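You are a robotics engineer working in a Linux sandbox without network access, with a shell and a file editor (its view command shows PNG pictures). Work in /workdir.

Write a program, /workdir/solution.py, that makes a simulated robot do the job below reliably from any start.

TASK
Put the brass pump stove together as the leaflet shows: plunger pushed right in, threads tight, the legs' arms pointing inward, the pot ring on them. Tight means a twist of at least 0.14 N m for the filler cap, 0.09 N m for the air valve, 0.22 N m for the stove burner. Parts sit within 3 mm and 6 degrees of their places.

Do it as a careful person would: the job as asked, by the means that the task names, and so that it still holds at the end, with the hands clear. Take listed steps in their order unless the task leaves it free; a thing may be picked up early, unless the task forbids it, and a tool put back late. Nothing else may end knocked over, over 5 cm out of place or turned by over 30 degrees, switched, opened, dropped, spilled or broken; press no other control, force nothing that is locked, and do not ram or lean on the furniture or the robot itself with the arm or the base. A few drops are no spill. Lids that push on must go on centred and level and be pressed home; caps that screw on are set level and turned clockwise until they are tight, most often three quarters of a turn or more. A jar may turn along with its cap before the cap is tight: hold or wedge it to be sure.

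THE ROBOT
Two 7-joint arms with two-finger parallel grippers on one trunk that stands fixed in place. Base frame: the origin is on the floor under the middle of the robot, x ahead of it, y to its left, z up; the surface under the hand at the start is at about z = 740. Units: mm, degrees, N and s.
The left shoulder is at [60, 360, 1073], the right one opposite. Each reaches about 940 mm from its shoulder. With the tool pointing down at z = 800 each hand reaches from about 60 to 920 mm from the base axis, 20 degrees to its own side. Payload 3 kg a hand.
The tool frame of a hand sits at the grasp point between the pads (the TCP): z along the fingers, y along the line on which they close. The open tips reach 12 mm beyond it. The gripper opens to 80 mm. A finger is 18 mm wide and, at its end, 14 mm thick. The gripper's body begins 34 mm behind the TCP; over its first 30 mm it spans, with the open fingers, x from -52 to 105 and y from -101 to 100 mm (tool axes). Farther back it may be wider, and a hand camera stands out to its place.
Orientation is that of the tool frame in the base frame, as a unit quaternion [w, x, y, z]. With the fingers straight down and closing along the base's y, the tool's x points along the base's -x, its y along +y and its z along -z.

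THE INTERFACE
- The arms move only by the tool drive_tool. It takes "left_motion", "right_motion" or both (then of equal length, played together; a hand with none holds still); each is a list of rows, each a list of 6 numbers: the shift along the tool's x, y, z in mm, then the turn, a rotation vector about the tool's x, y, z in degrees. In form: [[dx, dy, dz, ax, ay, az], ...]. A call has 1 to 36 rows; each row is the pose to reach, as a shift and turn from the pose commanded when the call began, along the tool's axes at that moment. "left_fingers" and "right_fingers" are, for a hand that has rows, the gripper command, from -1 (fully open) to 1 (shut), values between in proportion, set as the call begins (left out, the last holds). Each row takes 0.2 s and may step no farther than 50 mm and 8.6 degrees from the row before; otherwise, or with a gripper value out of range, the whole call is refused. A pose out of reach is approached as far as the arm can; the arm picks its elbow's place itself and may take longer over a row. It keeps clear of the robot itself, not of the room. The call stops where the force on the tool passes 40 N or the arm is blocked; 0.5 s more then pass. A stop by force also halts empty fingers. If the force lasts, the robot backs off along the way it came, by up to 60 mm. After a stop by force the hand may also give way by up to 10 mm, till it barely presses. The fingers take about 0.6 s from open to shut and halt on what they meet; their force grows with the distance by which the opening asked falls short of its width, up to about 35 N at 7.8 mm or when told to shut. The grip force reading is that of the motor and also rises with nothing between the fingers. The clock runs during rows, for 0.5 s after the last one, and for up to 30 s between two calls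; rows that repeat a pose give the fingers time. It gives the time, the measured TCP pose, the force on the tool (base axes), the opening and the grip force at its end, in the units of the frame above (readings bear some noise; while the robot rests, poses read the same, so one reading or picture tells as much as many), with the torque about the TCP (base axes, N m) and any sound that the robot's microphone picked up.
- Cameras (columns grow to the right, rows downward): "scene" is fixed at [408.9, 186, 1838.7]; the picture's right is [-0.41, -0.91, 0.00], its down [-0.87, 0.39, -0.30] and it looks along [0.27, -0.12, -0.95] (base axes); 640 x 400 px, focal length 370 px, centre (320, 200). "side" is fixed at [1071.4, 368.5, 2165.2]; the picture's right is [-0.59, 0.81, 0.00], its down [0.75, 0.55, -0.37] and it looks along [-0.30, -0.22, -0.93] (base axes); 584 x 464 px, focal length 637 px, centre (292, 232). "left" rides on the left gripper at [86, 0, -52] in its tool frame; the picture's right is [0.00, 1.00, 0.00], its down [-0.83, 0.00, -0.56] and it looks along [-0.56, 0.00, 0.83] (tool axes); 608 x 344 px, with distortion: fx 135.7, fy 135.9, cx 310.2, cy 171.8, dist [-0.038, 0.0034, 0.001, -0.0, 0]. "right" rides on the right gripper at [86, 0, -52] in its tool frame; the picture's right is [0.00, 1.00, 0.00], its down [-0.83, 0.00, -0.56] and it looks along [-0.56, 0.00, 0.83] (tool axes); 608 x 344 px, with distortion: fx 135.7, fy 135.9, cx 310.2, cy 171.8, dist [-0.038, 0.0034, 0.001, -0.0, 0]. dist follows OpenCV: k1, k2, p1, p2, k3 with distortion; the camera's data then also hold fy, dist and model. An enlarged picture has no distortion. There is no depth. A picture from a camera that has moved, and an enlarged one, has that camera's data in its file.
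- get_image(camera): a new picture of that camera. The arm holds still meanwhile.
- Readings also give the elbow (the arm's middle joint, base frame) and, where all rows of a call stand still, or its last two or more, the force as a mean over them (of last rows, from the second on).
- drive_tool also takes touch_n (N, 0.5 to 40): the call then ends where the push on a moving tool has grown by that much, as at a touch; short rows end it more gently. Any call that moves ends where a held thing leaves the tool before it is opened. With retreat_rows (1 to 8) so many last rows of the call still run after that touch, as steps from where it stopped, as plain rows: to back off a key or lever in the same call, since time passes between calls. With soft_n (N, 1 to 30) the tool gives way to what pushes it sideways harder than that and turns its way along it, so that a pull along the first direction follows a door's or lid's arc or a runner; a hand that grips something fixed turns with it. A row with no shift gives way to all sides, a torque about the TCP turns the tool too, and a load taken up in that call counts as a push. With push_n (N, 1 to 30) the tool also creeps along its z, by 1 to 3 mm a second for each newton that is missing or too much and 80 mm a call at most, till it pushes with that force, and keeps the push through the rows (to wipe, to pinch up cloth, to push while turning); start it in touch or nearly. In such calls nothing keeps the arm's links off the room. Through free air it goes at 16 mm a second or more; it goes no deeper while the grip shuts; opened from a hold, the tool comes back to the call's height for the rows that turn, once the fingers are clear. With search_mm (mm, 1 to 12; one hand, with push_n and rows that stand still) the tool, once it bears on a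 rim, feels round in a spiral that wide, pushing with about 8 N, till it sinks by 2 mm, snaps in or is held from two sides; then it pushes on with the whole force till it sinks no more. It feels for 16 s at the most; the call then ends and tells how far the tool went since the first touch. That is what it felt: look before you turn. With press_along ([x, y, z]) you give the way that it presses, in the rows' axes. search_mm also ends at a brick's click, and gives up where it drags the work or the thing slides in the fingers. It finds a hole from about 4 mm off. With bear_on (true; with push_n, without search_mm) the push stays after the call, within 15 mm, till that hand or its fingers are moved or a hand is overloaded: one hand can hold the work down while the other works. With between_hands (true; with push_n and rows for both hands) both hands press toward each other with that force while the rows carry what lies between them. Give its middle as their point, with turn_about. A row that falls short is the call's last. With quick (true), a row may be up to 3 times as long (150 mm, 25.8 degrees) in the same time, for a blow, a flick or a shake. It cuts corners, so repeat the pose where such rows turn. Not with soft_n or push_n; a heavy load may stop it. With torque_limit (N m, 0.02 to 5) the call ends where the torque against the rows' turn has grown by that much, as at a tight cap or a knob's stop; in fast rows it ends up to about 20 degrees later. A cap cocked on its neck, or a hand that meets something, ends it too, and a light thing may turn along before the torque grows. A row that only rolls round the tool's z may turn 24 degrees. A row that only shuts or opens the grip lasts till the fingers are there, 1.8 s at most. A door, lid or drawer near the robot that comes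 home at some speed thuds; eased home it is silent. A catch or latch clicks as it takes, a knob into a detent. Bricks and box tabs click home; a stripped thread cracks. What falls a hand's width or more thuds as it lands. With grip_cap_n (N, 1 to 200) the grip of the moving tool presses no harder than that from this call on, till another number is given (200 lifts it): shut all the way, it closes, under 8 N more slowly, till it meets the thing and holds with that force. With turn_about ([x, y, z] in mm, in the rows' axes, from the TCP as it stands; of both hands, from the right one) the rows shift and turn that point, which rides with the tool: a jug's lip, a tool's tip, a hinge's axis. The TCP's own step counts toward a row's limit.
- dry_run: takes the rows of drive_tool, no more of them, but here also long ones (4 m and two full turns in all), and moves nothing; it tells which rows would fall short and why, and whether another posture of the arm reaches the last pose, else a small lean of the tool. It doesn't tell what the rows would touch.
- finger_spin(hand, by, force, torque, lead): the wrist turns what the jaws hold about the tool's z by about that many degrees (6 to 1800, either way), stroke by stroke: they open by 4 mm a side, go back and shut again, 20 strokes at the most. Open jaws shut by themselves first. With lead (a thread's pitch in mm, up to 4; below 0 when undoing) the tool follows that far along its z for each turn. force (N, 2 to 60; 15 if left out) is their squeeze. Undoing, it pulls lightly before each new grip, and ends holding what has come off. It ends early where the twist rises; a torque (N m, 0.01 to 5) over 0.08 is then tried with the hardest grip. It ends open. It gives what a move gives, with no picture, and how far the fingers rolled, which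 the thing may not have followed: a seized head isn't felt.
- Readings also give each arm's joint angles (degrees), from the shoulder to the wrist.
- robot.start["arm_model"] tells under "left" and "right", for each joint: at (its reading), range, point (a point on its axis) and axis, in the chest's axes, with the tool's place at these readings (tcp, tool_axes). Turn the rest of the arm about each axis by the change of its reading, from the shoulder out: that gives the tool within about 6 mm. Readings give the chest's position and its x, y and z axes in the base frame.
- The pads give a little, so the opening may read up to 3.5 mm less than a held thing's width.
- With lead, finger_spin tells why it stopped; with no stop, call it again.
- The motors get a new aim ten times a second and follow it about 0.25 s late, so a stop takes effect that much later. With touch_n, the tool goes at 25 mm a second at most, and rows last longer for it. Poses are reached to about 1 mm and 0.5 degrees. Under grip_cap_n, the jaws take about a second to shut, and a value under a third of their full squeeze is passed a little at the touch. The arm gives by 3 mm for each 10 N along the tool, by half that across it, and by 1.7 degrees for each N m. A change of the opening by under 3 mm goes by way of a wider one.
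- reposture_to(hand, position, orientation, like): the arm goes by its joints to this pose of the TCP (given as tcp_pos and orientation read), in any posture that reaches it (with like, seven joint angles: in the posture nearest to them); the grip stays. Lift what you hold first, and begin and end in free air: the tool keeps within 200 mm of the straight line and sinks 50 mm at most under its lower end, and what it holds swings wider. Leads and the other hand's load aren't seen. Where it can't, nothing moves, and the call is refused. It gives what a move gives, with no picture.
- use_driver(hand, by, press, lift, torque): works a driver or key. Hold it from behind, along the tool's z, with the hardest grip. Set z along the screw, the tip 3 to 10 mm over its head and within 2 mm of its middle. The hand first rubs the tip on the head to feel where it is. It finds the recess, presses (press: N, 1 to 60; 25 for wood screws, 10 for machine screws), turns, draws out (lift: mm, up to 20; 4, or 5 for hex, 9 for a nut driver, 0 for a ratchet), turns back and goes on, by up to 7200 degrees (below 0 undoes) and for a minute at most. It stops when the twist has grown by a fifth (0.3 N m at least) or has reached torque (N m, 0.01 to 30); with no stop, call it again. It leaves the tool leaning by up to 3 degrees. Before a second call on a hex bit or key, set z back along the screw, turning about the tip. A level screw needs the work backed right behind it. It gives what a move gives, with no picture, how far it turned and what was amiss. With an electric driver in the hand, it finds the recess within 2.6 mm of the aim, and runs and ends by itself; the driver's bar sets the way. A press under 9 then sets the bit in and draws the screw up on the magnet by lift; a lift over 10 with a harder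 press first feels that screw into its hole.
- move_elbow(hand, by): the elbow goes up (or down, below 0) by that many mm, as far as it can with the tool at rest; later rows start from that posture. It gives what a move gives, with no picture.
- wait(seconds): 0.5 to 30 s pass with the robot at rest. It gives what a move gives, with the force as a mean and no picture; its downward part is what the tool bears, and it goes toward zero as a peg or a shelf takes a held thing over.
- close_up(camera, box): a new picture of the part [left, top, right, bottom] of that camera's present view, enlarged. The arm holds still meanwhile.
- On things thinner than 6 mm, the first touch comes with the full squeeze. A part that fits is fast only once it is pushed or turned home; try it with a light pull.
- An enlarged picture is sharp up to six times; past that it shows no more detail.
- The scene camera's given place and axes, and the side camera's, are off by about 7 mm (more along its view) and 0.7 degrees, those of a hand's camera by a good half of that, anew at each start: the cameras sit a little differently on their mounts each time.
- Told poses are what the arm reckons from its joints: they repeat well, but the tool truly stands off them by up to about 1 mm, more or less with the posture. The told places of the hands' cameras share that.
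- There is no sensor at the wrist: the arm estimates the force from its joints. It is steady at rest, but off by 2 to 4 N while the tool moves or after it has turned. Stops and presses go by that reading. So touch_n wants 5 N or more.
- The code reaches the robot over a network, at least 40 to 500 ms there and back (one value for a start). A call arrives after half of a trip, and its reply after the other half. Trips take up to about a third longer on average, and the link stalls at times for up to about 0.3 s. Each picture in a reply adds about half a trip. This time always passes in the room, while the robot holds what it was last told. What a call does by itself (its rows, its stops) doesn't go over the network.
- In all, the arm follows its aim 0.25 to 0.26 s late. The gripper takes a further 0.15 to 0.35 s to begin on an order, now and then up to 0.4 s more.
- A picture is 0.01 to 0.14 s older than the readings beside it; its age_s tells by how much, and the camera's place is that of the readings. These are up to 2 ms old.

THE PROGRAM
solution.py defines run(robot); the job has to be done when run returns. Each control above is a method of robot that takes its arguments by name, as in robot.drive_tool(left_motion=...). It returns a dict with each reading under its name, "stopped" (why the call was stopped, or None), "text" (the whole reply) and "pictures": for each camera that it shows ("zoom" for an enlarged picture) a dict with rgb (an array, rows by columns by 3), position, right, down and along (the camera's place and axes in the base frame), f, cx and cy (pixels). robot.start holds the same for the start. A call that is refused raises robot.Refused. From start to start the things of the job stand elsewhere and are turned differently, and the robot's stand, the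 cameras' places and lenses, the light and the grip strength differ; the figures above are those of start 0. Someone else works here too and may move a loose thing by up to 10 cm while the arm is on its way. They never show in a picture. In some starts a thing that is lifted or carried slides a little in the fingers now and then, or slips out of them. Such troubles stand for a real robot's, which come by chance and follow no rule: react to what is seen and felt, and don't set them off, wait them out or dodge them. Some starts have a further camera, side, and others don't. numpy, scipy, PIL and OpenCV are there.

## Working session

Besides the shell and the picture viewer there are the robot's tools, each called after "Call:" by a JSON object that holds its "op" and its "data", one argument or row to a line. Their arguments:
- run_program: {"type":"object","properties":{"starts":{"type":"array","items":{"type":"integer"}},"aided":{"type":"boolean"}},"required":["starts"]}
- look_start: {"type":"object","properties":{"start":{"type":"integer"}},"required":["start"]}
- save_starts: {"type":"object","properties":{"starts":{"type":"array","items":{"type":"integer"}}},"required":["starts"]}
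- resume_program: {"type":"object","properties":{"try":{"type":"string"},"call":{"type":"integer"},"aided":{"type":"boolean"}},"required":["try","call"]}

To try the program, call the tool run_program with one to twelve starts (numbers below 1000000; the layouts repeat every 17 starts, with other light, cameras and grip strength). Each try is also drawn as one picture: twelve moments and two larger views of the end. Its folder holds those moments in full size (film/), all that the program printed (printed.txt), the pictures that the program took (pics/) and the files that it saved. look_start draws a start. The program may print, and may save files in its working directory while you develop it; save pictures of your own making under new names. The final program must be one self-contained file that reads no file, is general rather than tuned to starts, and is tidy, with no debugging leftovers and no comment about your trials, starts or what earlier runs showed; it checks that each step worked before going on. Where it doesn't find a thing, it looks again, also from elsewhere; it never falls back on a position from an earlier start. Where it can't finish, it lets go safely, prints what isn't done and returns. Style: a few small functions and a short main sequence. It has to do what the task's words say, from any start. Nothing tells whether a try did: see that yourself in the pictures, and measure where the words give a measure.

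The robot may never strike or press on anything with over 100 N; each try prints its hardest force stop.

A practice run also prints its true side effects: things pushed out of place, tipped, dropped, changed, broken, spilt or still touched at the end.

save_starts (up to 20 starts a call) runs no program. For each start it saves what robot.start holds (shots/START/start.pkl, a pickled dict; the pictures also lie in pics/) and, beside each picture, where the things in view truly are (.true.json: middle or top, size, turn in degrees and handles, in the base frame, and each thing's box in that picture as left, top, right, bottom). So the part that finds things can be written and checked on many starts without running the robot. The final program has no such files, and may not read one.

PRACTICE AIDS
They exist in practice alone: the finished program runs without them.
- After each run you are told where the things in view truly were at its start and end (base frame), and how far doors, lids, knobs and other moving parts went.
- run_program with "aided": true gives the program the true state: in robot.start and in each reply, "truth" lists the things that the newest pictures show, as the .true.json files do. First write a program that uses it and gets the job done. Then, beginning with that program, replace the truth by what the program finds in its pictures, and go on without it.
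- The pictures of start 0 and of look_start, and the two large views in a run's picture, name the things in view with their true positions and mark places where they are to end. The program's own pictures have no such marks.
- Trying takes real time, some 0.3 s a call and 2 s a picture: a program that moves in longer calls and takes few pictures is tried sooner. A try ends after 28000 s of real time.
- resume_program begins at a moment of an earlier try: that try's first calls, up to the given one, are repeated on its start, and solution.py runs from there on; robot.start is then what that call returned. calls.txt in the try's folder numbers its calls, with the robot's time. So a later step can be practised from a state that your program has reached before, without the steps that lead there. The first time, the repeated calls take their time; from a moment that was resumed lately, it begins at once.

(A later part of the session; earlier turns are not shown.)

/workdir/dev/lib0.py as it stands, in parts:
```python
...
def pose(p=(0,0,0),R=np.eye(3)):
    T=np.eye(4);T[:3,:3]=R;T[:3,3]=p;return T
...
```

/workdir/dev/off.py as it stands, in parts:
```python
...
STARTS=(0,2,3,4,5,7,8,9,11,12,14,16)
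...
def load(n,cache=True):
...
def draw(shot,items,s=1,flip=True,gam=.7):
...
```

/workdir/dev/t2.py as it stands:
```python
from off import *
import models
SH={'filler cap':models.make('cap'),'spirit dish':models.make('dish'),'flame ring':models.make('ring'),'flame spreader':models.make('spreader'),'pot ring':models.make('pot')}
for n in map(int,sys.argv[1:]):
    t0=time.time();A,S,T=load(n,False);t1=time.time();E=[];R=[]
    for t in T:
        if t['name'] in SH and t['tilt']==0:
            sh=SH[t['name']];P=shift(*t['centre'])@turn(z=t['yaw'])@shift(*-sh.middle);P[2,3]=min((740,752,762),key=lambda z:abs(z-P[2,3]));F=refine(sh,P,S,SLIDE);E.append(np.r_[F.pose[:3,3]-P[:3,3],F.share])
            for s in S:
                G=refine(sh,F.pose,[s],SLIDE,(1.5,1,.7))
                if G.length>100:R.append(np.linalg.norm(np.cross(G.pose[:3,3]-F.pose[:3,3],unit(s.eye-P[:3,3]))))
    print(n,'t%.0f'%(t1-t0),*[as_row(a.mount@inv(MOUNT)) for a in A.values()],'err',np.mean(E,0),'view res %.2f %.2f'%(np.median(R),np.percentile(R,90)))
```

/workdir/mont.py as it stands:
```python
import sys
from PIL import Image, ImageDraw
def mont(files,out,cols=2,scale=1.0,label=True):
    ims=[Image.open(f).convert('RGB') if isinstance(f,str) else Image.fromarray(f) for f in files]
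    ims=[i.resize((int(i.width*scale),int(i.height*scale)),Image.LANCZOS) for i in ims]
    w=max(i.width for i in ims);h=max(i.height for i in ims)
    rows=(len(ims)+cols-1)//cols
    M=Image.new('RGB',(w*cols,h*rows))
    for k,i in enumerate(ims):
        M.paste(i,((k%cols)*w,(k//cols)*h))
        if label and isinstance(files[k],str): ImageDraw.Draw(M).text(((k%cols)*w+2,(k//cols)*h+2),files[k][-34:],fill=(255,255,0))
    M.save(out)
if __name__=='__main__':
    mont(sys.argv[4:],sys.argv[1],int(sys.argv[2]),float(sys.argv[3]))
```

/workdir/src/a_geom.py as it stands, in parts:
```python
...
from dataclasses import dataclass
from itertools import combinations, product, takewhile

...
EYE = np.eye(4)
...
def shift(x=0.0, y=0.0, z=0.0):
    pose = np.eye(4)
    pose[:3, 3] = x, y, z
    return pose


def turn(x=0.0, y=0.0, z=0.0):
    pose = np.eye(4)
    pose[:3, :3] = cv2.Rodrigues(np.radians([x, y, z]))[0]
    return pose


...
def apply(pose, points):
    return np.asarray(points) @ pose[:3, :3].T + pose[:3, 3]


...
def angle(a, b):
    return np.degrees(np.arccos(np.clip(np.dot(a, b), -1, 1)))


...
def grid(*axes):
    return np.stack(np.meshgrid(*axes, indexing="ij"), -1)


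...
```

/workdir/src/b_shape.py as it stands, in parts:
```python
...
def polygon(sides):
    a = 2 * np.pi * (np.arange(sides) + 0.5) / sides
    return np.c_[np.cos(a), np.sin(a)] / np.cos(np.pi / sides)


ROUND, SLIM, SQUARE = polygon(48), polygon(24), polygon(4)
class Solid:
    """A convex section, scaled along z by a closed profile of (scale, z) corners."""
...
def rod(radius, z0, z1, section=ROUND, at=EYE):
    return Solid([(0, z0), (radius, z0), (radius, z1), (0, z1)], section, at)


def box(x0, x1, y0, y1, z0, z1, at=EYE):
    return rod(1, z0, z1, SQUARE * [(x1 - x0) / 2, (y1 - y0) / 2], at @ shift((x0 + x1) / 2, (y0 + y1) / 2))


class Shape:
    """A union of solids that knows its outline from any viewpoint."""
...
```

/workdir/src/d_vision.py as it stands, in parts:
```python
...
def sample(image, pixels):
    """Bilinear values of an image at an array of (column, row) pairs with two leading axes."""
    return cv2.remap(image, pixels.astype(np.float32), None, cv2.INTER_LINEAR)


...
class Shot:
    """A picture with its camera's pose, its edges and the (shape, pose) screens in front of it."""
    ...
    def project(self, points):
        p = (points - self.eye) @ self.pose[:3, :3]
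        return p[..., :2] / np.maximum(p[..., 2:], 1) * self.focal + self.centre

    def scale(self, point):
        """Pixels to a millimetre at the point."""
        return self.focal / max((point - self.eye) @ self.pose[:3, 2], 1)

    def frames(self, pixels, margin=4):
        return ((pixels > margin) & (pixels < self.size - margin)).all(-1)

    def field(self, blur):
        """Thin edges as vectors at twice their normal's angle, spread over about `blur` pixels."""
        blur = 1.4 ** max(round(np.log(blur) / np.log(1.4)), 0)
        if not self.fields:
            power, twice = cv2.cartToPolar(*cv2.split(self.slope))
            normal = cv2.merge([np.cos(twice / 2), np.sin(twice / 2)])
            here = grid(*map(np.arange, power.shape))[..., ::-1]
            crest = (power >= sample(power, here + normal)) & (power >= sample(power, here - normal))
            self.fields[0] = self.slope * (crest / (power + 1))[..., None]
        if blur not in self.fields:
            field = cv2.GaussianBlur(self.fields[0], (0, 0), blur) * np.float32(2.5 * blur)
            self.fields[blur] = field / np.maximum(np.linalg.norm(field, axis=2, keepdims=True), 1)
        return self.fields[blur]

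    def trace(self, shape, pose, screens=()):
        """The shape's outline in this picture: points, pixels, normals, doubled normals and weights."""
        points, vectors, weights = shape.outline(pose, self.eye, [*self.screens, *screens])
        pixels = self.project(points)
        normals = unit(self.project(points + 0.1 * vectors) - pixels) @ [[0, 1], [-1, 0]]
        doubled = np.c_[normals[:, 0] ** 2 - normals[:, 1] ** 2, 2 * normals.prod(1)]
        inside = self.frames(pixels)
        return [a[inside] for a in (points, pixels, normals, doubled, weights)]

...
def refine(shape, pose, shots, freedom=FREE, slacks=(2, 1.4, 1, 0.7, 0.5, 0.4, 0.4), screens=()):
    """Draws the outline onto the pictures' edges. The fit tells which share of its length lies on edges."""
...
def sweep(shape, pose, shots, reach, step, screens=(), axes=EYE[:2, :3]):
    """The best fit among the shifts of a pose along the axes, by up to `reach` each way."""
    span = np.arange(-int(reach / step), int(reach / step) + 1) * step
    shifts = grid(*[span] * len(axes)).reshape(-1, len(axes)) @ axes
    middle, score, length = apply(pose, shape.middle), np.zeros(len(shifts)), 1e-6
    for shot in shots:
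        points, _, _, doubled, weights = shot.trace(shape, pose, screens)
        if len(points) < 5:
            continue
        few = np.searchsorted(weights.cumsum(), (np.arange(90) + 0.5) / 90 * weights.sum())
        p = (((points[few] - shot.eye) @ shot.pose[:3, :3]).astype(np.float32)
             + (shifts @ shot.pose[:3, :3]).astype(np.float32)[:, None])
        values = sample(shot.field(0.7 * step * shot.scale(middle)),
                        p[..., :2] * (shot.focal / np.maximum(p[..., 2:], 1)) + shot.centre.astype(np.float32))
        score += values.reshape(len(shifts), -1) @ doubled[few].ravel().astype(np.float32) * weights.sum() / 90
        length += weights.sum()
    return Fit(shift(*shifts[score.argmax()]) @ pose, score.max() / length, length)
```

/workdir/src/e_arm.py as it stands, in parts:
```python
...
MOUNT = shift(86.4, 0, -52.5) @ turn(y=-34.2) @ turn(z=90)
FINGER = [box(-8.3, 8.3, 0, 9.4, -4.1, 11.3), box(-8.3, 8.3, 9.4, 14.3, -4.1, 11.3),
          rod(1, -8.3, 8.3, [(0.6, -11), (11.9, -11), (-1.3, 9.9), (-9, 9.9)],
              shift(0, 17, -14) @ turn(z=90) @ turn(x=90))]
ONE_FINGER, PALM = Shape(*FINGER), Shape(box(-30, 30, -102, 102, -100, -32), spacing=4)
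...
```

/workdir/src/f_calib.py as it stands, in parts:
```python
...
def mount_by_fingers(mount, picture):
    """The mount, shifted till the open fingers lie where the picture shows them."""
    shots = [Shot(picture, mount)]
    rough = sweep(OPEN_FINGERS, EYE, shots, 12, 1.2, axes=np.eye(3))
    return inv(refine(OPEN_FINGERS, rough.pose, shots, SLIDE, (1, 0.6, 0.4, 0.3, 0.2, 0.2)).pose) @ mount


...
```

View /workdir/v/a.png

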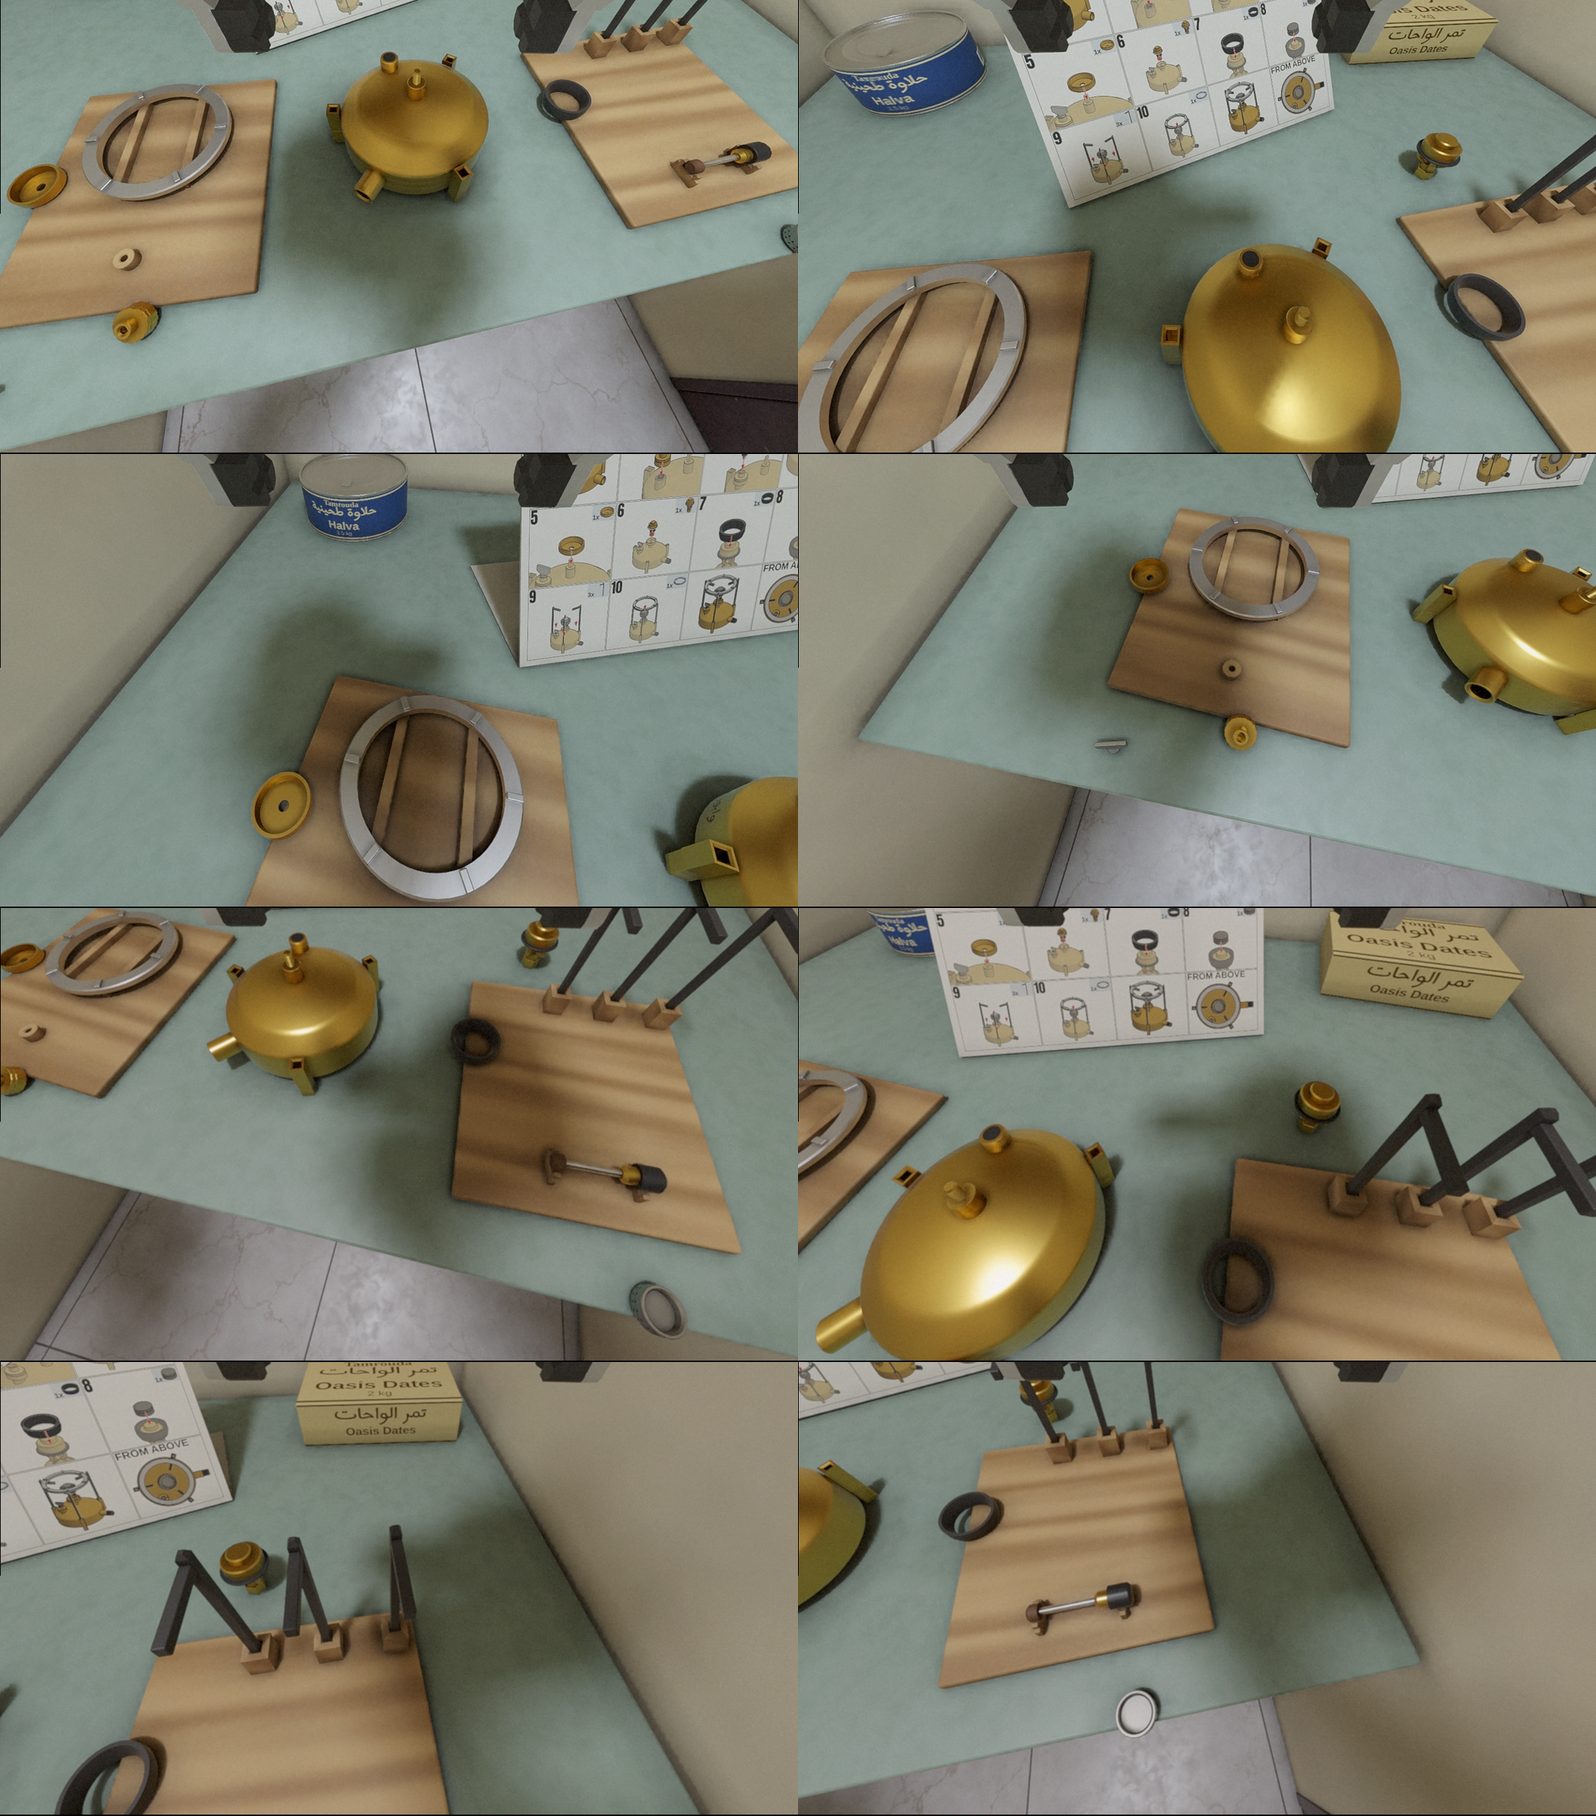

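```bash
cd /workdir/dev && cat > t4.py <<'E'
from off import *
ims=[];E=[]
for n in STARTS:
    L=pickle.load(open(f'/workdir/runs/020_start{n}/log.pkl','rb'))
    for p in L:
        if p['tag']=='fing':
            m=mount_by_fingers(MOUNT,p);E.append(m[:3,3]-MOUNT[:3,3])
            if len(ims)<4:ims.append(draw(Shot(p,m),[(OPEN_FINGERS,EYE)],1.3,gam=.5))
print(np.mean(E,0),np.std(E,0))
mont(ims,'/workdir/v/a.png',2)
E
OMP_NUM_THREADS=1 python3 t4.py
```

```text
[ 0.39 -0.3   3.06] [2.72 2.53 4.35]
```

View /workdir/v/a.png

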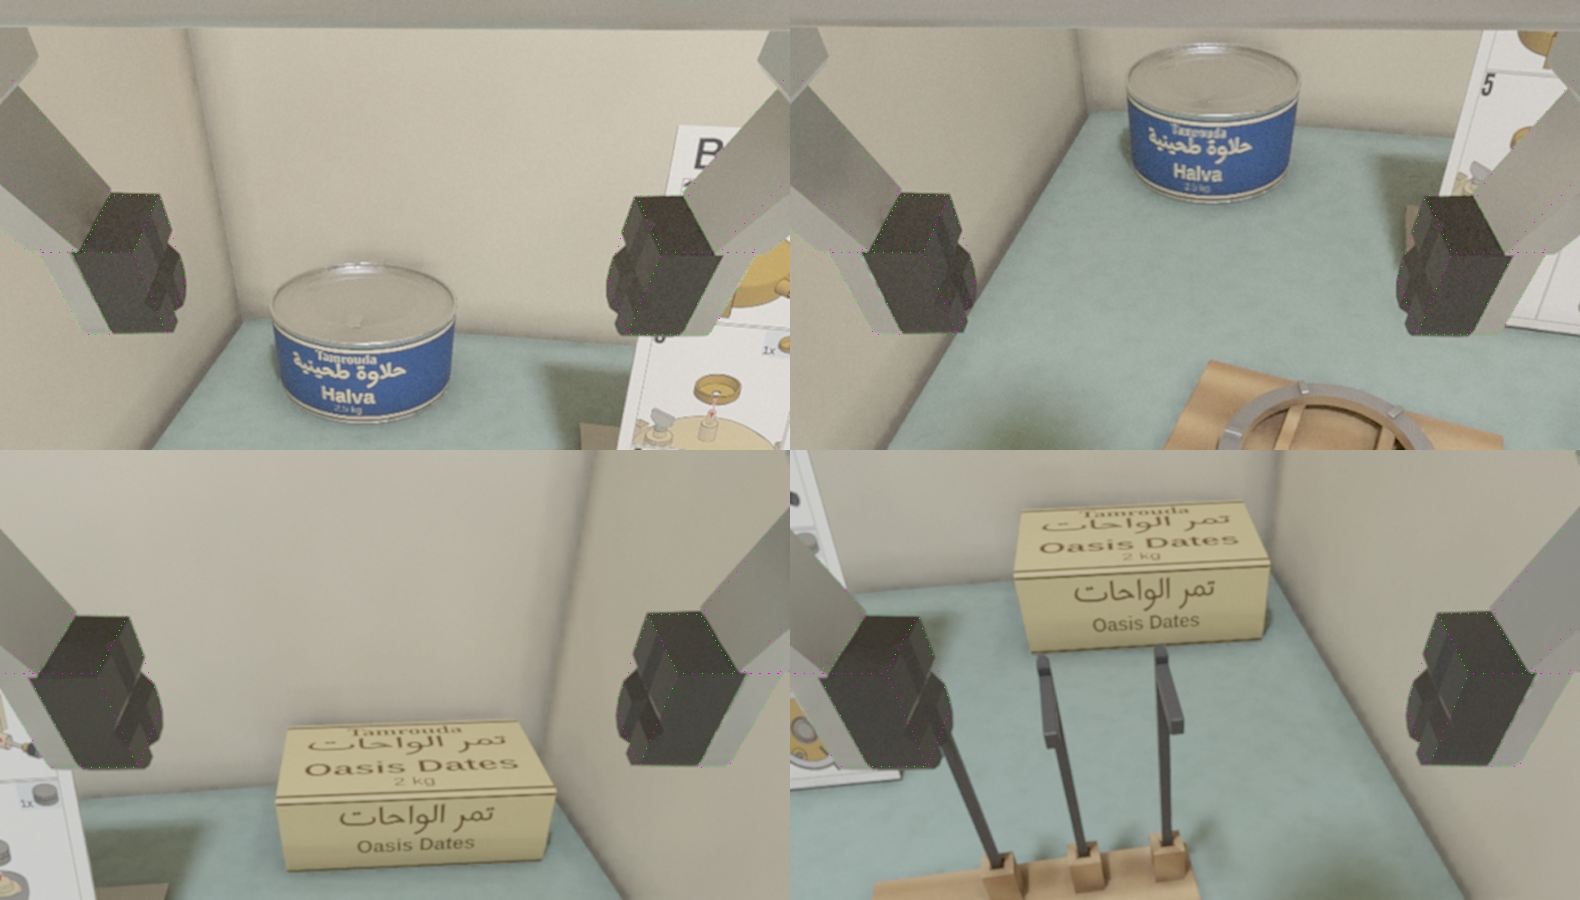

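```bash
cd /workdir/dev && cat > t4.py <<'E'
from off import *
s=FINGER[2];print(apply(s.at,np.c_[s.section,[8.3]*4]))
L=pickle.load(open(f'/workdir/runs/020_start2/log.pkl','rb'))
p=[p for p in L if p['tag']=='fing'][1]
m=mount_by_fingers(MOUNT,p)
im=draw(Shot(p,m),[(OPEN_FINGERS,EYE)],3,gam=.5)[:850,:500]
mont([cv2.dilate(im,np.ones((2,2)))],'/workdir/v/a.png',1)
E
OMP_NUM_THREADS=1 python3 t4.py; cat fitpad.py | head -20
```

```text
[[  8.3  17.6 -25. ]
 [  8.3  28.9 -25. ]
 [  8.3  15.7  -4.1]
 [  8.3   8.   -4.1]]
from fitm import *
MOUNT=shift(86.4,0,-52.5)@turn(y=-34.2)@turn(z=90)
print(MOUNT)
cams=[]
for s in(15,12,16):
    for h in('left','right'):
        P=[p for p in D[s] if p['tag']=='fing' and p['cam']==h]
        cams.append([(Shot(p,MOUNT@as_pose(p['x'])),w,p['state'][h+'_grip_width']) for p,w in zip(P,(10,45,80))])
print([[w for _,_,w in c] for c in cams])
T0=[c[0][0].pose.copy() for c in cams]
def lines(g,w):
    a,a2,z0,z1,y1,y1b,y2,y2b=g;t=np.linspace(.1,.9,20)[:,None];P=[];V=[]
    for s in(1,-1):
        for A,B in[((a2,2,12),(a2,8,12)),((a2,y1,12),(a,y1b,z0)),((a,y2,z0),(-a,y2b,z1)),((-a,2,z1),(-a,7,z1)),((a,2,z0),(a,8,z0))]:
            A=(np.array(A)+[0,w/2,0])*[1,s,1];B=(np.array(B)+[0,w/2,0])*[1,s,1];P.append(A+t*(B-A));V.append(unit(B-A)+0*t)
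    return np.concatenate(P),np.concatenate(V)
x=np.r_[8,8,-3.3,-3.9,9.5,9.5,8,8,np.zeros(36)]
for sl in(1.5,1.5,1,.7,.5,.3,.2,.2):
    def setp(x):
        for k,c in enumerate(cams):
```

View /workdir/v/a.png

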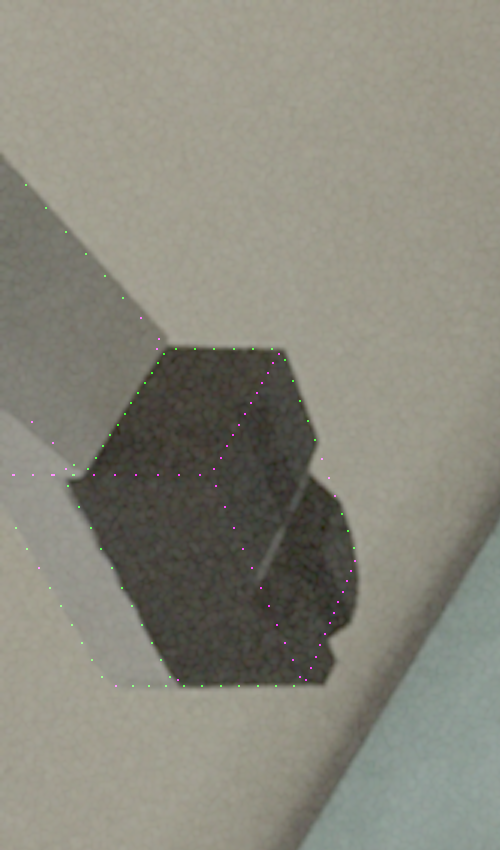

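```bash
cd /workdir && python3 - <<'E'
s=open('src/e_arm.py').read()
s=s.replace("""FINGER = [box(-8.3, 8.3, 0, 9.4, -4.1, 11.3), box(-8.3, 8.3, 9.4, 14.3, -4.1, 11.3),
          rod(1, -8.3, 8.3, [(0.6, -11), (11.9, -11), (-1.3, 9.9), (-9, 9.9)],
              shift(0, 17, -14) @ turn(z=90) @ turn(x=90))]""","""FINGER = [box(-8.4, 8.4, 0.3, 9.8, -5.6, 9.9), box(-8.4, 8.4, 9.8, 14.7, -5.6, 9.9),
          rod(1, -8.4, 8.4, [(0.6, -11), (11.9, -11), (-1.3, 9.9), (-9, 9.9)],
              shift(0, 17.4, -15.5) @ turn(z=90) @ turn(x=90))]""")
open('src/e_arm.py','w').write(s)
E
cd dev; export OMP_NUM_THREADS=1; (python3 t2.py 0 2 3 4 5 7 & python3 t2.py 8 9 11 12 14 16; wait) | cut -c1-200
```

```text
8 t6 [ 1.36 -2.62  6.78 -0.09  0.03 -0.13] [ 2.46  2.09 -4.79 -0.4  -0.49  0.34] err [-0.96  0.29  0.03  0.55] view res 0.35 0.86
9 t6 [ 0.03 -0.    4.13 -0.36 -0.01  0.23] [ 1.69 -1.22  5.32  0.1  -0.23  0.34] err [-1.01  0.36  0.6   0.54] view res 0.34 0.69
11 t5 [ 1.26  0.88  6.36 -0.27  0.22 -0.38] [-0.87 -0.25  2.76 -0.08  0.16  0.08] err [-1.24 -1.16  0.62  0.57] view res 0.27 0.48
12 t5 [ 0.42 -1.49  3.21 -0.    0.43 -0.23] [ 1.16 -0.7   7.02  0.25  0.01 -0.32] err [-0.6  -0.57 -0.38  0.55] view res 0.13 0.56
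14 t5 [ 1.16 -1.42 -9.56  0.15 -0.06 -0.16] [ 1.44  1.36  2.86  0.55  0.25 -0.12] err [ 0.59  0.27 -0.68  0.51] view res 0.31 0.48
16 t5 [-2.04 -3.65 -4.64 -0.1  -0.23  0.04] [ 7.48  0.4  -4.97  0.12  0.06  0.01] err [-0.37 -0.27 -0.04  0.62] view res 0.28 0.42
0 t6 [ 2.98  0.58 -3.55  0.23  0.07 -0.15] [-1.23 -0.92  3.42 -0.34  0.11  0.09] err [-0.9  -0.15  0.06  0.58] view res 0.28 0.42
2 t6 [ 5.64 -4.18  2.12  0.24  0.35  0.41] [-1.96  1.56 -0.92  0.08 -0.35 -0.25] err [-0.5   0.3   0.52  0.52] view res 0.27 0.53
3 t5 [ 2.32 -1.83 -2.57  0.33 -0.05 -0.06] [-2.6  -1.61  0.31  0.1   0.24 -0.12] err [-0.66  0.12  1.52  0.59] view res 0.27 0.71
4 t4 [ 0.22 -1.86  4.77  0.07  0.17 -0.27] [ 4.97  3.43 -3.08  0.27  0.13  0.27] err [-0.93 -0.3   0.3   0.59] view res 0.33 0.66
5 t4 [-3.44  1.76  5.16  0.14  0.18 -0.21] [ 5.53 -5.69 -0.64  0.24  0.2  -0.07] err [-0.11  0.11 -0.03  0.6 ] view res 0.28 0.76
7 t4 [ 0.95  1.78  2.74 -0.2   0.69 -0.05] [-2.21  6.5   5.52 -0.08  0.04  0.09] err [-0.27  0.13 -0.09  0.62] view res 0.22 0.50
```

```bash
cd /workdir && sed -i 's/box(-8.4, 8.4, 0.3, 9.8, -5.6, 9.9), box(-8.4, 8.4, 9.8, 14.7, -5.6, 9.9)/box(-8.3, 8.3, 0.1, 9.6, -5.8, 9.7), box(-8.3, 8.3, 9.6, 14.5, -5.8, 9.7)/; s/rod(1, -8.4, 8.4, \[(0.6/rod(1, -8.3, 8.3, [(0.6/; s/shift(0, 17.4, -15.5)/shift(0, 17.2, -15.7)/' src/e_arm.py; cd dev; export OMP_NUM_THREADS=1; (python3 t2.py 0 2 3 4 5 7 & python3 t2.py 8 9 11 12 14 16; wait) | sed 's/t.*err//'
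```

```text
0  [-0.39 -0.18 -0.01  0.58] view res 0.24 0.43
2  [0.02 0.32 0.41 0.52] view res 0.27 0.56
3  [-0.16  0.11  1.45  0.59] view res 0.26 0.79
4  [-0.4  -0.26  0.21  0.59] view res 0.28 0.70
5  [ 0.38  0.11 -0.12  0.6 ] view res 0.27 0.79
7  [ 0.24  0.12 -0.19  0.63] view res 0.18 0.49
8  [-0.5   0.34 -0.04  0.55] view res 0.30 0.88
9  [-0.49  0.41  0.47  0.53] view res 0.40 0.71
11  [-0.74 -1.1   0.48  0.58] view res 0.29 0.44
12  [-0.07 -0.59 -0.48  0.56] view res 0.14 0.59
14  [ 1.06  0.31 -0.72  0.51] view res 0.35 0.48
16  [ 0.16 -0.28 -0.15  0.62] view res 0.24 0.38
```

```bash
cd /workdir
cat > src/c_parts.py <<'E'
# ---------------------------------------------------------------- the stove and its boards

ANY_SIDE, ANY_PITCH = range(0, 360, 15), range(-84, 85, 12)
SOCKETS, NECK = [turn(z=a) @ shift(89.7) for a in (60, 180, 300)], turn(z=-120) @ shift(55.9)
HOLDERS, BOARD = [shift(108, y) for y in (20, -40, -100)], box(-135, 135, -120, 120, 0, 12)


@dataclass
class Grip:
    """Where the pads may sit on a thing, from which sides of its axis and how much pitched against it."""
    at: np.ndarray
    width: float
    sides: tuple = ANY_SIDE
    pitches: tuple = ANY_PITCH
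    cost: float = 0


@dataclass
class Thread:
    turns: float
    lead: float
    tight: float


@dataclass(eq=False)
class Thing:
    """It looks the same again after `period` degrees and may lie at the `tilts`.

    Its `seat` is in the tank's frame, and it meets the stove `entry` mm before it gets there.
    """
    name: str
    shape: Shape
    grips: list = ()
    seat: np.ndarray = None
    entry: float = 0
    spins: tuple = ANY_SIDE
    thread: Thread = None
    brass: bool = None
    period: float = 0
    tilts: tuple = (0, 180, 28, 75, 152, 105)
    pose: np.ndarray = None


TANK = Thing("tank", Shape(
    Solid([(0, 6), (78.2, 6), (80.3, 6.9), (81.2, 9), (81.2, 51.5), (80, 54.1), (62, 68), (30, 79), (0, 82)],
          polygon(96)),
    Solid([(0, 75), (8.55, 75), (8.55, 100), (3.5, 100), (3.5, 116), (0, 116)], SLIM), rod(9.2, 60, 88, SLIM, NECK),
    Solid([(0, 70), (11.1, 70), (11.1, 108), (10, 108), (8, 106), (8, 75), (0, 75)], SLIM, shift(z=35) @ turn(y=90)),
    *(Solid([(0, 0), (6.8, 0), (6.8, 58), (5.5, 58), (4.1, 56.6), (4.1, 16), (0, 16)], SQUARE, at) for at in SOCKETS),
    spacing=3), [Grip(shift(z=93.4), 17.1, pitches=range(-36, 37, 12))], brass=True, period=360, tilts=(0,))
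CAP = Thing("filler cap", Shape(
    Solid([(0, 9), (10, 9), (10, 1.6), (11.6, 0), (15, 0), (15, 13), (6.75, 13), (6.75, 22), (4.55, 22), (2.85, 20.3),
           (2.85, 13), (0, 13)])),
    [Grip(shift(z=9), 30)], NECK @ shift(z=79.5), 8.5, thread=Thread(3, 1.5, 0.14), brass=True)
VALVE = Thing("air valve", Shape(
    Solid([(0, 0), (2.5, 0), (2.5, 8.2), (6, 8.2), (6, 11.5), (0, 11.5)], SLIM),
    rod(1, -1.8, 1.8, [(4.7, -8.5), (13.6, -1.9), (13.6, 7.5), (-13.6, 7.5), (-13.6, -1.9), (-4.7, -8.5)],
        shift(z=20) @ turn(x=90)), spacing=1),
    [Grip(shift(z=21.5), 3.6, (0, 180)), Grip(shift(z=22.5), 27.2, (90, 270), cost=2)], NECK @ shift(z=93.3), 8.2,
    thread=Thread(3, 1, 0.09), brass=False, period=180, tilts=(0, 102, 70))
PLUNGER = Thing("pump plunger", Shape(
    Solid([(0, 0), (5.5, 0), (7.4, 2.5), (7.4, 9.8), (2.6, 9.8), (2.6, 58), (5, 58), (7.4, 60.5), (7.4, 70), (10.8, 70),
           (10.8, 88), (8.5, 91), (0, 91)], SLIM)),
    [Grip(shift(z=81) @ turn(z=a) @ turn(y=90), 21.6, (0, 180), (0,)) for a in range(0, 360, 10)],
    shift(38, 0, 35) @ turn(y=90), 70, range(0, 360, 10), tilts=(88,))
DISH = Thing("spirit dish", Shape(Solid([(4.3, 0), (21, 0), (24, 2.8), (24, 11.9), (21.4, 11.9), (21.4, 2), (4.3, 2)])),
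             [Grip(shift(z=9), 48)], shift(z=100), 16, brass=True)
BURNER = Thing("burner", Shape(
    Solid([(0, 13), (3.6, 13), (3.6, 1.6), (5.2, 0), (9.8, 0), (9.8, 14.4), (7.3, 14.4), (7.3, 23.4), (0, 23.4)], SLIM),
    Solid([(0, 43), (23.7, 43), (23.7, 46), (19.9, 46), (19.9, 58.2), (17.5, 60.5), (12, 60.5), (12, 66.3), (10.3, 67.8),
           (0, 67.8)])),
    [Grip(shift(z=55.4), 39.8, pitches=(0,)), Grip(shift(z=44.5), 47.4, cost=1)], shift(z=103), 13,
    thread=Thread(4, 1.25, 0.22), brass=True, tilts=(0, 180, 73, 100, 45, 135))
RING = Thing("flame ring", Shape(Solid([(21.1, 0), (24.9, 0), (27.3, 7.5), (27.3, 17.9), (24.3, 17.9)])),
             [Grip(shift(z=13), 54.6)], shift(z=149), 14.5, brass=False)
SPREADER = Thing("flame spreader", Shape(
    Solid([(0, 8), (12.3, 8), (12.3, 1.5), (13.8, 0), (16, 0), (16, 13.8), (9, 16.2), (0, 17)])),
    [Grip(shift(z=13.4), 32)], shift(z=163.5), 7.3, brass=False)
LEG = Shape(Solid([(0, 0), (2, 0), (3.4, 2), (3.4, 169), (2, 173), (0, 173)], SQUARE), box(-50, 0, -3.4, 3.4, 157, 164),
            spacing=2)
LEGS = [Thing(f"leg {k + 1}", LEG, [Grip(shift(z=158), 6.8, (0, 180)), Grip(shift(z=135), 6.8, (90, 270), cost=3)],
              at @ shift(z=16), 42, (0,), brass=False, period=360, tilts=(90, -90)) for k, at in enumerate(SOCKETS)]
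POT_RING = Thing("pot ring", Shape(
    Solid([(62.9, 0), (77.1, 0), (77.1, 9.5), (62.9, 9.5)], polygon(96)),
    *(box(63.5, 77.5, -3, 3, 8, 12.3, turn(z=a)) for a in range(0, 360, 60)), spacing=3),
    [Grip(turn(z=a) @ shift(70, 0, 5), 14.2, (90, 270), (0, -15, 15, -30, 30)) for a in range(0, 360, 20) if a % 60],
    shift(z=180), 9, range(0, 360, 60), brass=False, period=60, tilts=(0, 8, 180))
BURNER_BOARD = Thing("burner board", Shape(
    BOARD, *(rod(10, 11, 42, SQUARE, at) for at in HOLDERS), box(-110, -78, -44, -38, 11, 22),
    box(-110, -78, 31, 37, 11, 25.6), *(box(x, x + 4.6, -44, -38, 11, 27) for x in (-110, -82.6)),
    *(box(x, x + 4.6, 31, 37, 25, 30.6) for x in (-106.4, -86.2)), spacing=3),
    [Grip(shift(-94, -41, 23.4), 6, (0, 180), (0,))], period=360, tilts=(0,))
GRATE_BOARD = Thing("grate board", Shape(
    BOARD, box(-23, 113, 29, 37, 11, 22), box(-23, 113, -37, -29, 11, 22),
    Solid([(3.5, 11), (8, 11), (8, 24), (3.5, 24)], SLIM, shift(-80)), spacing=3), period=360, tilts=(0,))

PARTS = [CAP, VALVE, PLUNGER, DISH, BURNER, RING, SPREADER, *LEGS, POT_RING]
BOARDS = [BURNER_BOARD, GRATE_BOARD]


E
python3 - <<'E'
s=open('/workdir/src/d_vision.py').read()
a=s.index('    def field(self, blur):');b=s.index('    def trace(')
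s=s[:a]+'''    @cached_property
    def crests(self):
        """Thin edges, as vectors at twice their normal's angle."""
        power, twice = cv2.cartToPolar(*cv2.split(self.slope))
        normal = cv2.merge([np.cos(twice / 2), np.sin(twice / 2)])
        here = grid(*map(np.arange, power.shape))[..., ::-1].astype(np.float32)
        crest = (power >= sample(power, here + normal)) & (power >= sample(power, here - normal))
        return self.slope * (crest / (power + 1))[..., None]

    def crests_near(self, pixels, blur):
        """The thin edges at the pixels, when spread over about `blur` pixels."""
        blur = 1.4 ** max(round(np.log(blur) / np.log(1.4)), 1)
        if blur not in self.fields:
            small = cv2.resize(self.crests, None, fx=1 / blur, fy=1 / blur, interpolation=cv2.INTER_AREA)
            field = cv2.GaussianBlur(small, (0, 0), 0.9) * np.float32(2.5 * blur)
            self.fields[blur] = field / np.maximum(np.linalg.norm(field, axis=2, keepdims=True), 1)
        return sample(self.fields[blur], (pixels + 0.5) / blur - 0.5)

    def tints(self, points):
        """How green and how yellow the picture is at an array of points with two leading axes."""
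        r, g, b = cv2.split(np.log(sample(self.rgb, self.project(points)) + np.float32(8)))
        return g - r, (r + g) / 2 - b

'''+s[b:]
s=s.replace('''        values = sample(shot.field(0.7 * step * shot.scale(middle)),
                        p[..., :2] * (shot.focal / np.maximum(p[..., 2:], 1)) + shot.centre.astype(np.float32))
''','''        pixels = p[..., :2] * (shot.focal / np.maximum(p[..., 2:], 1)) + shot.centre.astype(np.float32)
        values = shot.crests_near(pixels, 0.7 * step * shot.scale(middle))
''')
s=s.replace("return self.focal / max((point - self.eye) @ self.pose[:3, 2], 1)","return self.focal / max((point - self.eye) @ self.pose[:3, 2], 60)")
open('/workdir/src/d_vision.py','w').write(s)
s=open('/workdir/src/a_geom.py').read()
s=s.replace("from itertools","from functools import cached_property\nfrom itertools")
open('/workdir/src/a_geom.py','w').write(s)
E
cat >> dev/off.py <<'E'
NAME={'brass stove tank':TANK,'pump plunger':PLUNGER,'spirit dish':DISH,'flame ring':RING,'flame spreader':SPREADER,'pot ring':POT_RING,'filler cap':CAP,'air valve':VALVE,'stove burner':BURNER,'burner board':BURNER_BOARD,'grate board':GRATE_BOARD,'stove leg':LEGS[0]}
def centre(th,P=None):return apply(th.pose if P is None else P,(th.shape.low+th.shape.high)/2)
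def tpose(t):
    th=NAME[t['name']];R=turn(z=t['yaw']+90*(th in BOARDS))
    if th is PLUNGER:R=R@turn(x=-90)
    elif th in LEGS:R=R@turn(y=-2)
    elif t['tilt']==180:R=R@turn(x=180)
    return shift(*t['centre'])@R@shift(*-centre(th,EYE))
E
cat > dev/t4.py <<'E'
from off import *
for n in STARTS:
    A,S,T=load(n);S=[s for s in S if s.tag=='pan'];o=[]
    for th in [TANK,*BOARDS,*PARTS]:
      for t in T:
        if NAME.get(t['name']) is th and t['tilt'] in(0,2,90,180):
            P=tpose(t);F=refine(th.shape,P,S);w=np.concatenate([s.tints(apply(F.pose,th.shape.skin)[None,::3])[1][0] for s in S if s.frames(s.project(F.pose[:3,3]),30)])
            o.append('%s %.2f %.1f %.0f w%.1f'%(th.name[-5:],F.share,np.linalg.norm(centre(th,F.pose)-t['centre']),angle(F.pose[:3,2],P[:3,2]),np.median(w)));break
    print(n,'|'.join(o))
E
cd dev; time OMP_NUM_THREADS=1 python3 t4.py
```

```text
0 tank 0.45 1.0 0 w1.1|board 0.42 1.3 0 w0.5|board 0.37 1.0 1 w0.5|valve 0.46 0.8 1 w0.1|unger 0.46 1.0 1 w0.4| dish 0.62 0.5 1 w1.2|urner 0.50 0.4 2 w1.1| ring 0.68 1.1 1 w0.2|eader 0.72 1.3 0 w0.3|leg 1 0.51 1.1 0 w0.1| ring 0.60 0.4 0 w0.2
2 tank 0.44 1.6 0 w1.1|board 0.37 1.4 1 w0.5|board 0.35 1.6 1 w0.5|r cap 0.54 1.1 2 w1.3|valve 0.47 1.1 3 w0.2|unger 0.49 1.5 0 w0.4| dish 0.61 0.7 1 w1.0|urner 0.50 0.9 0 w1.1| ring 0.62 0.9 0 w0.3|eader 0.50 1.6 0 w0.2|leg 1 0.45 1.3 0 w0.1| ring 0.57 0.4 1 w0.2
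3 tank 0.46 1.6 0 w1.2|board 0.39 1.3 0 w0.6|board 0.35 1.2 1 w0.6|valve 0.57 0.9 2 w0.2|unger 0.46 1.0 0 w0.5| dish 0.69 0.8 4 w1.2|urner 0.50 0.6 1 w1.1| ring 0.56 0.6 1 w0.4|eader 0.76 1.2 1 w0.2|leg 1 0.51 0.5 0 w0.2| ring 0.60 0.5 0 w0.2
4 tank 0.51 1.1 0 w1.1|board 0.40 1.2 0 w0.6|board 0.35 0.9 1 w0.6|r cap 0.54 1.1 1 w1.3|valve 0.49 0.5 3 w0.2|unger 0.54 1.1 0 w0.5| dish 0.74 1.1 1 w1.3|urner 0.49 0.3 0 w1.0| ring 0.69 0.7 0 w0.3|leg 1 0.53 0.3 0 w0.2| ring 0.63 0.4 0 w0.2
5 tank 0.47 0.6 0 w1.1|board 0.43 1.8 1 w0.6|board 0.37 1.8 0 w0.6|r cap 0.56 0.8 1 w1.1|valve 0.53 0.9 2 w0.2|unger 0.53 1.0 0 w0.4| ring 0.65 0.4 0 w0.3|eader 0.75 1.0 1 w0.2|leg 1 0.53 0.7 0 w0.2| ring 0.57 1.4 0 w0.2
7 tank 0.48 0.7 0 w1.1|board 0.43 1.6 0 w0.6|board 0.38 2.1 1 w0.6|valve 0.52 0.6 1 w0.1|unger 0.53 0.7 0 w0.5| dish 0.68 0.1 0 w1.2|urner 0.59 0.4 0 w1.0| ring 0.75 0.7 0 w0.3|eader 0.71 0.8 0 w0.2|leg 1 0.55 0.1 0 w0.2| ring 0.63 0.8 0 w0.2
8 tank 0.44 1.2 0 w1.2|board 0.45 1.5 0 w0.6|board 0.35 1.5 1 w0.6|valve 0.61 1.7 2 w0.4|unger 0.49 1.7 0 w0.5| dish 0.67 0.6 1 w1.1|urner 0.45 0.9 0 w0.8| ring 0.57 1.1 0 w0.3|eader 0.62 1.4 3 w0.2|leg 1 0.47 1.2 0 w0.2| ring 0.61 0.1 0 w0.2
9 tank 0.45 1.8 0 w1.2|board 0.41 0.7 0 w0.6|board 0.38 1.9 0 w0.6|r cap 0.58 1.4 1 w1.4|valve 0.50 1.4 1 w0.2|unger 0.53 1.4 0 w0.5| dish 0.55 1.5 2 w1.2| ring 0.64 1.4 0 w0.3|eader 0.58 2.1 1 w0.3|leg 1 0.54 1.3 0 w0.2| ring 0.55 0.8 0 w0.2
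11 tank 0.48 1.3 0 w1.3|board 0.40 1.8 0 w0.6|board 0.37 0.8 1 w0.6|r cap 0.54 0.9 9 w1.2|valve 0.43 1.7 1 w0.1|unger 0.47 1.6 0 w0.5| dish 0.65 1.0 0 w1.0|urner 0.49 1.5 0 w1.2| ring 0.52 1.3 1 w0.3|eader 0.60 1.7 1 w0.2|leg 1 0.47 1.3 0 w0.2
12 tank 0.49 0.5 0 w1.2|board 0.41 2.4 1 w0.5|board 0.39 1.8 1 w0.5|r cap 0.56 0.3 2 w1.3|valve 0.56 1.0 1 w0.5|unger 0.49 1.0 1 w0.4| dish 0.47 1.2 1 w1.1|urner 0.49 0.5 0 w0.5| ring 0.67 0.8 1 w0.2|eader 0.60 0.8 1 w0.4|leg 1 0.55 1.2 0 w0.1
14 tank 0.47 1.4 0 w1.2|board 0.41 0.9 0 w0.6|board 0.36 2.0 1 w0.5|valve 0.62 1.0 1 w0.1|unger 0.46 0.7 0 w0.4| dish 0.57 1.8 1 w1.3|urner 0.46 0.9 0 w0.7| ring 0.53 0.5 1 w0.2|eader 0.65 1.1 0 w0.1|leg 1 0.46 0.7 0 w0.1| ring 0.59 1.8 0 w0.2
16 tank 0.45 1.0 0 w1.1|board 0.42 1.5 1 w0.5|board 0.40 1.3 1 w0.5|r cap 0.58 0.4 2 w1.3|valve 0.53 0.6 1 w0.1|unger 0.50 0.1 1 w0.4| dish 0.59 0.5 1 w1.1|urner 0.59 1.7 1 w1.0| ring 0.72 0.7 0 w0.2|eader 0.78 1.1 0 w0.2|leg 1 0.54 0.9 0 w0.1| ring 0.57 0.6 0 w0.1
real	0m31.160s
user	0m30.162s
sys	0m0.667s
```

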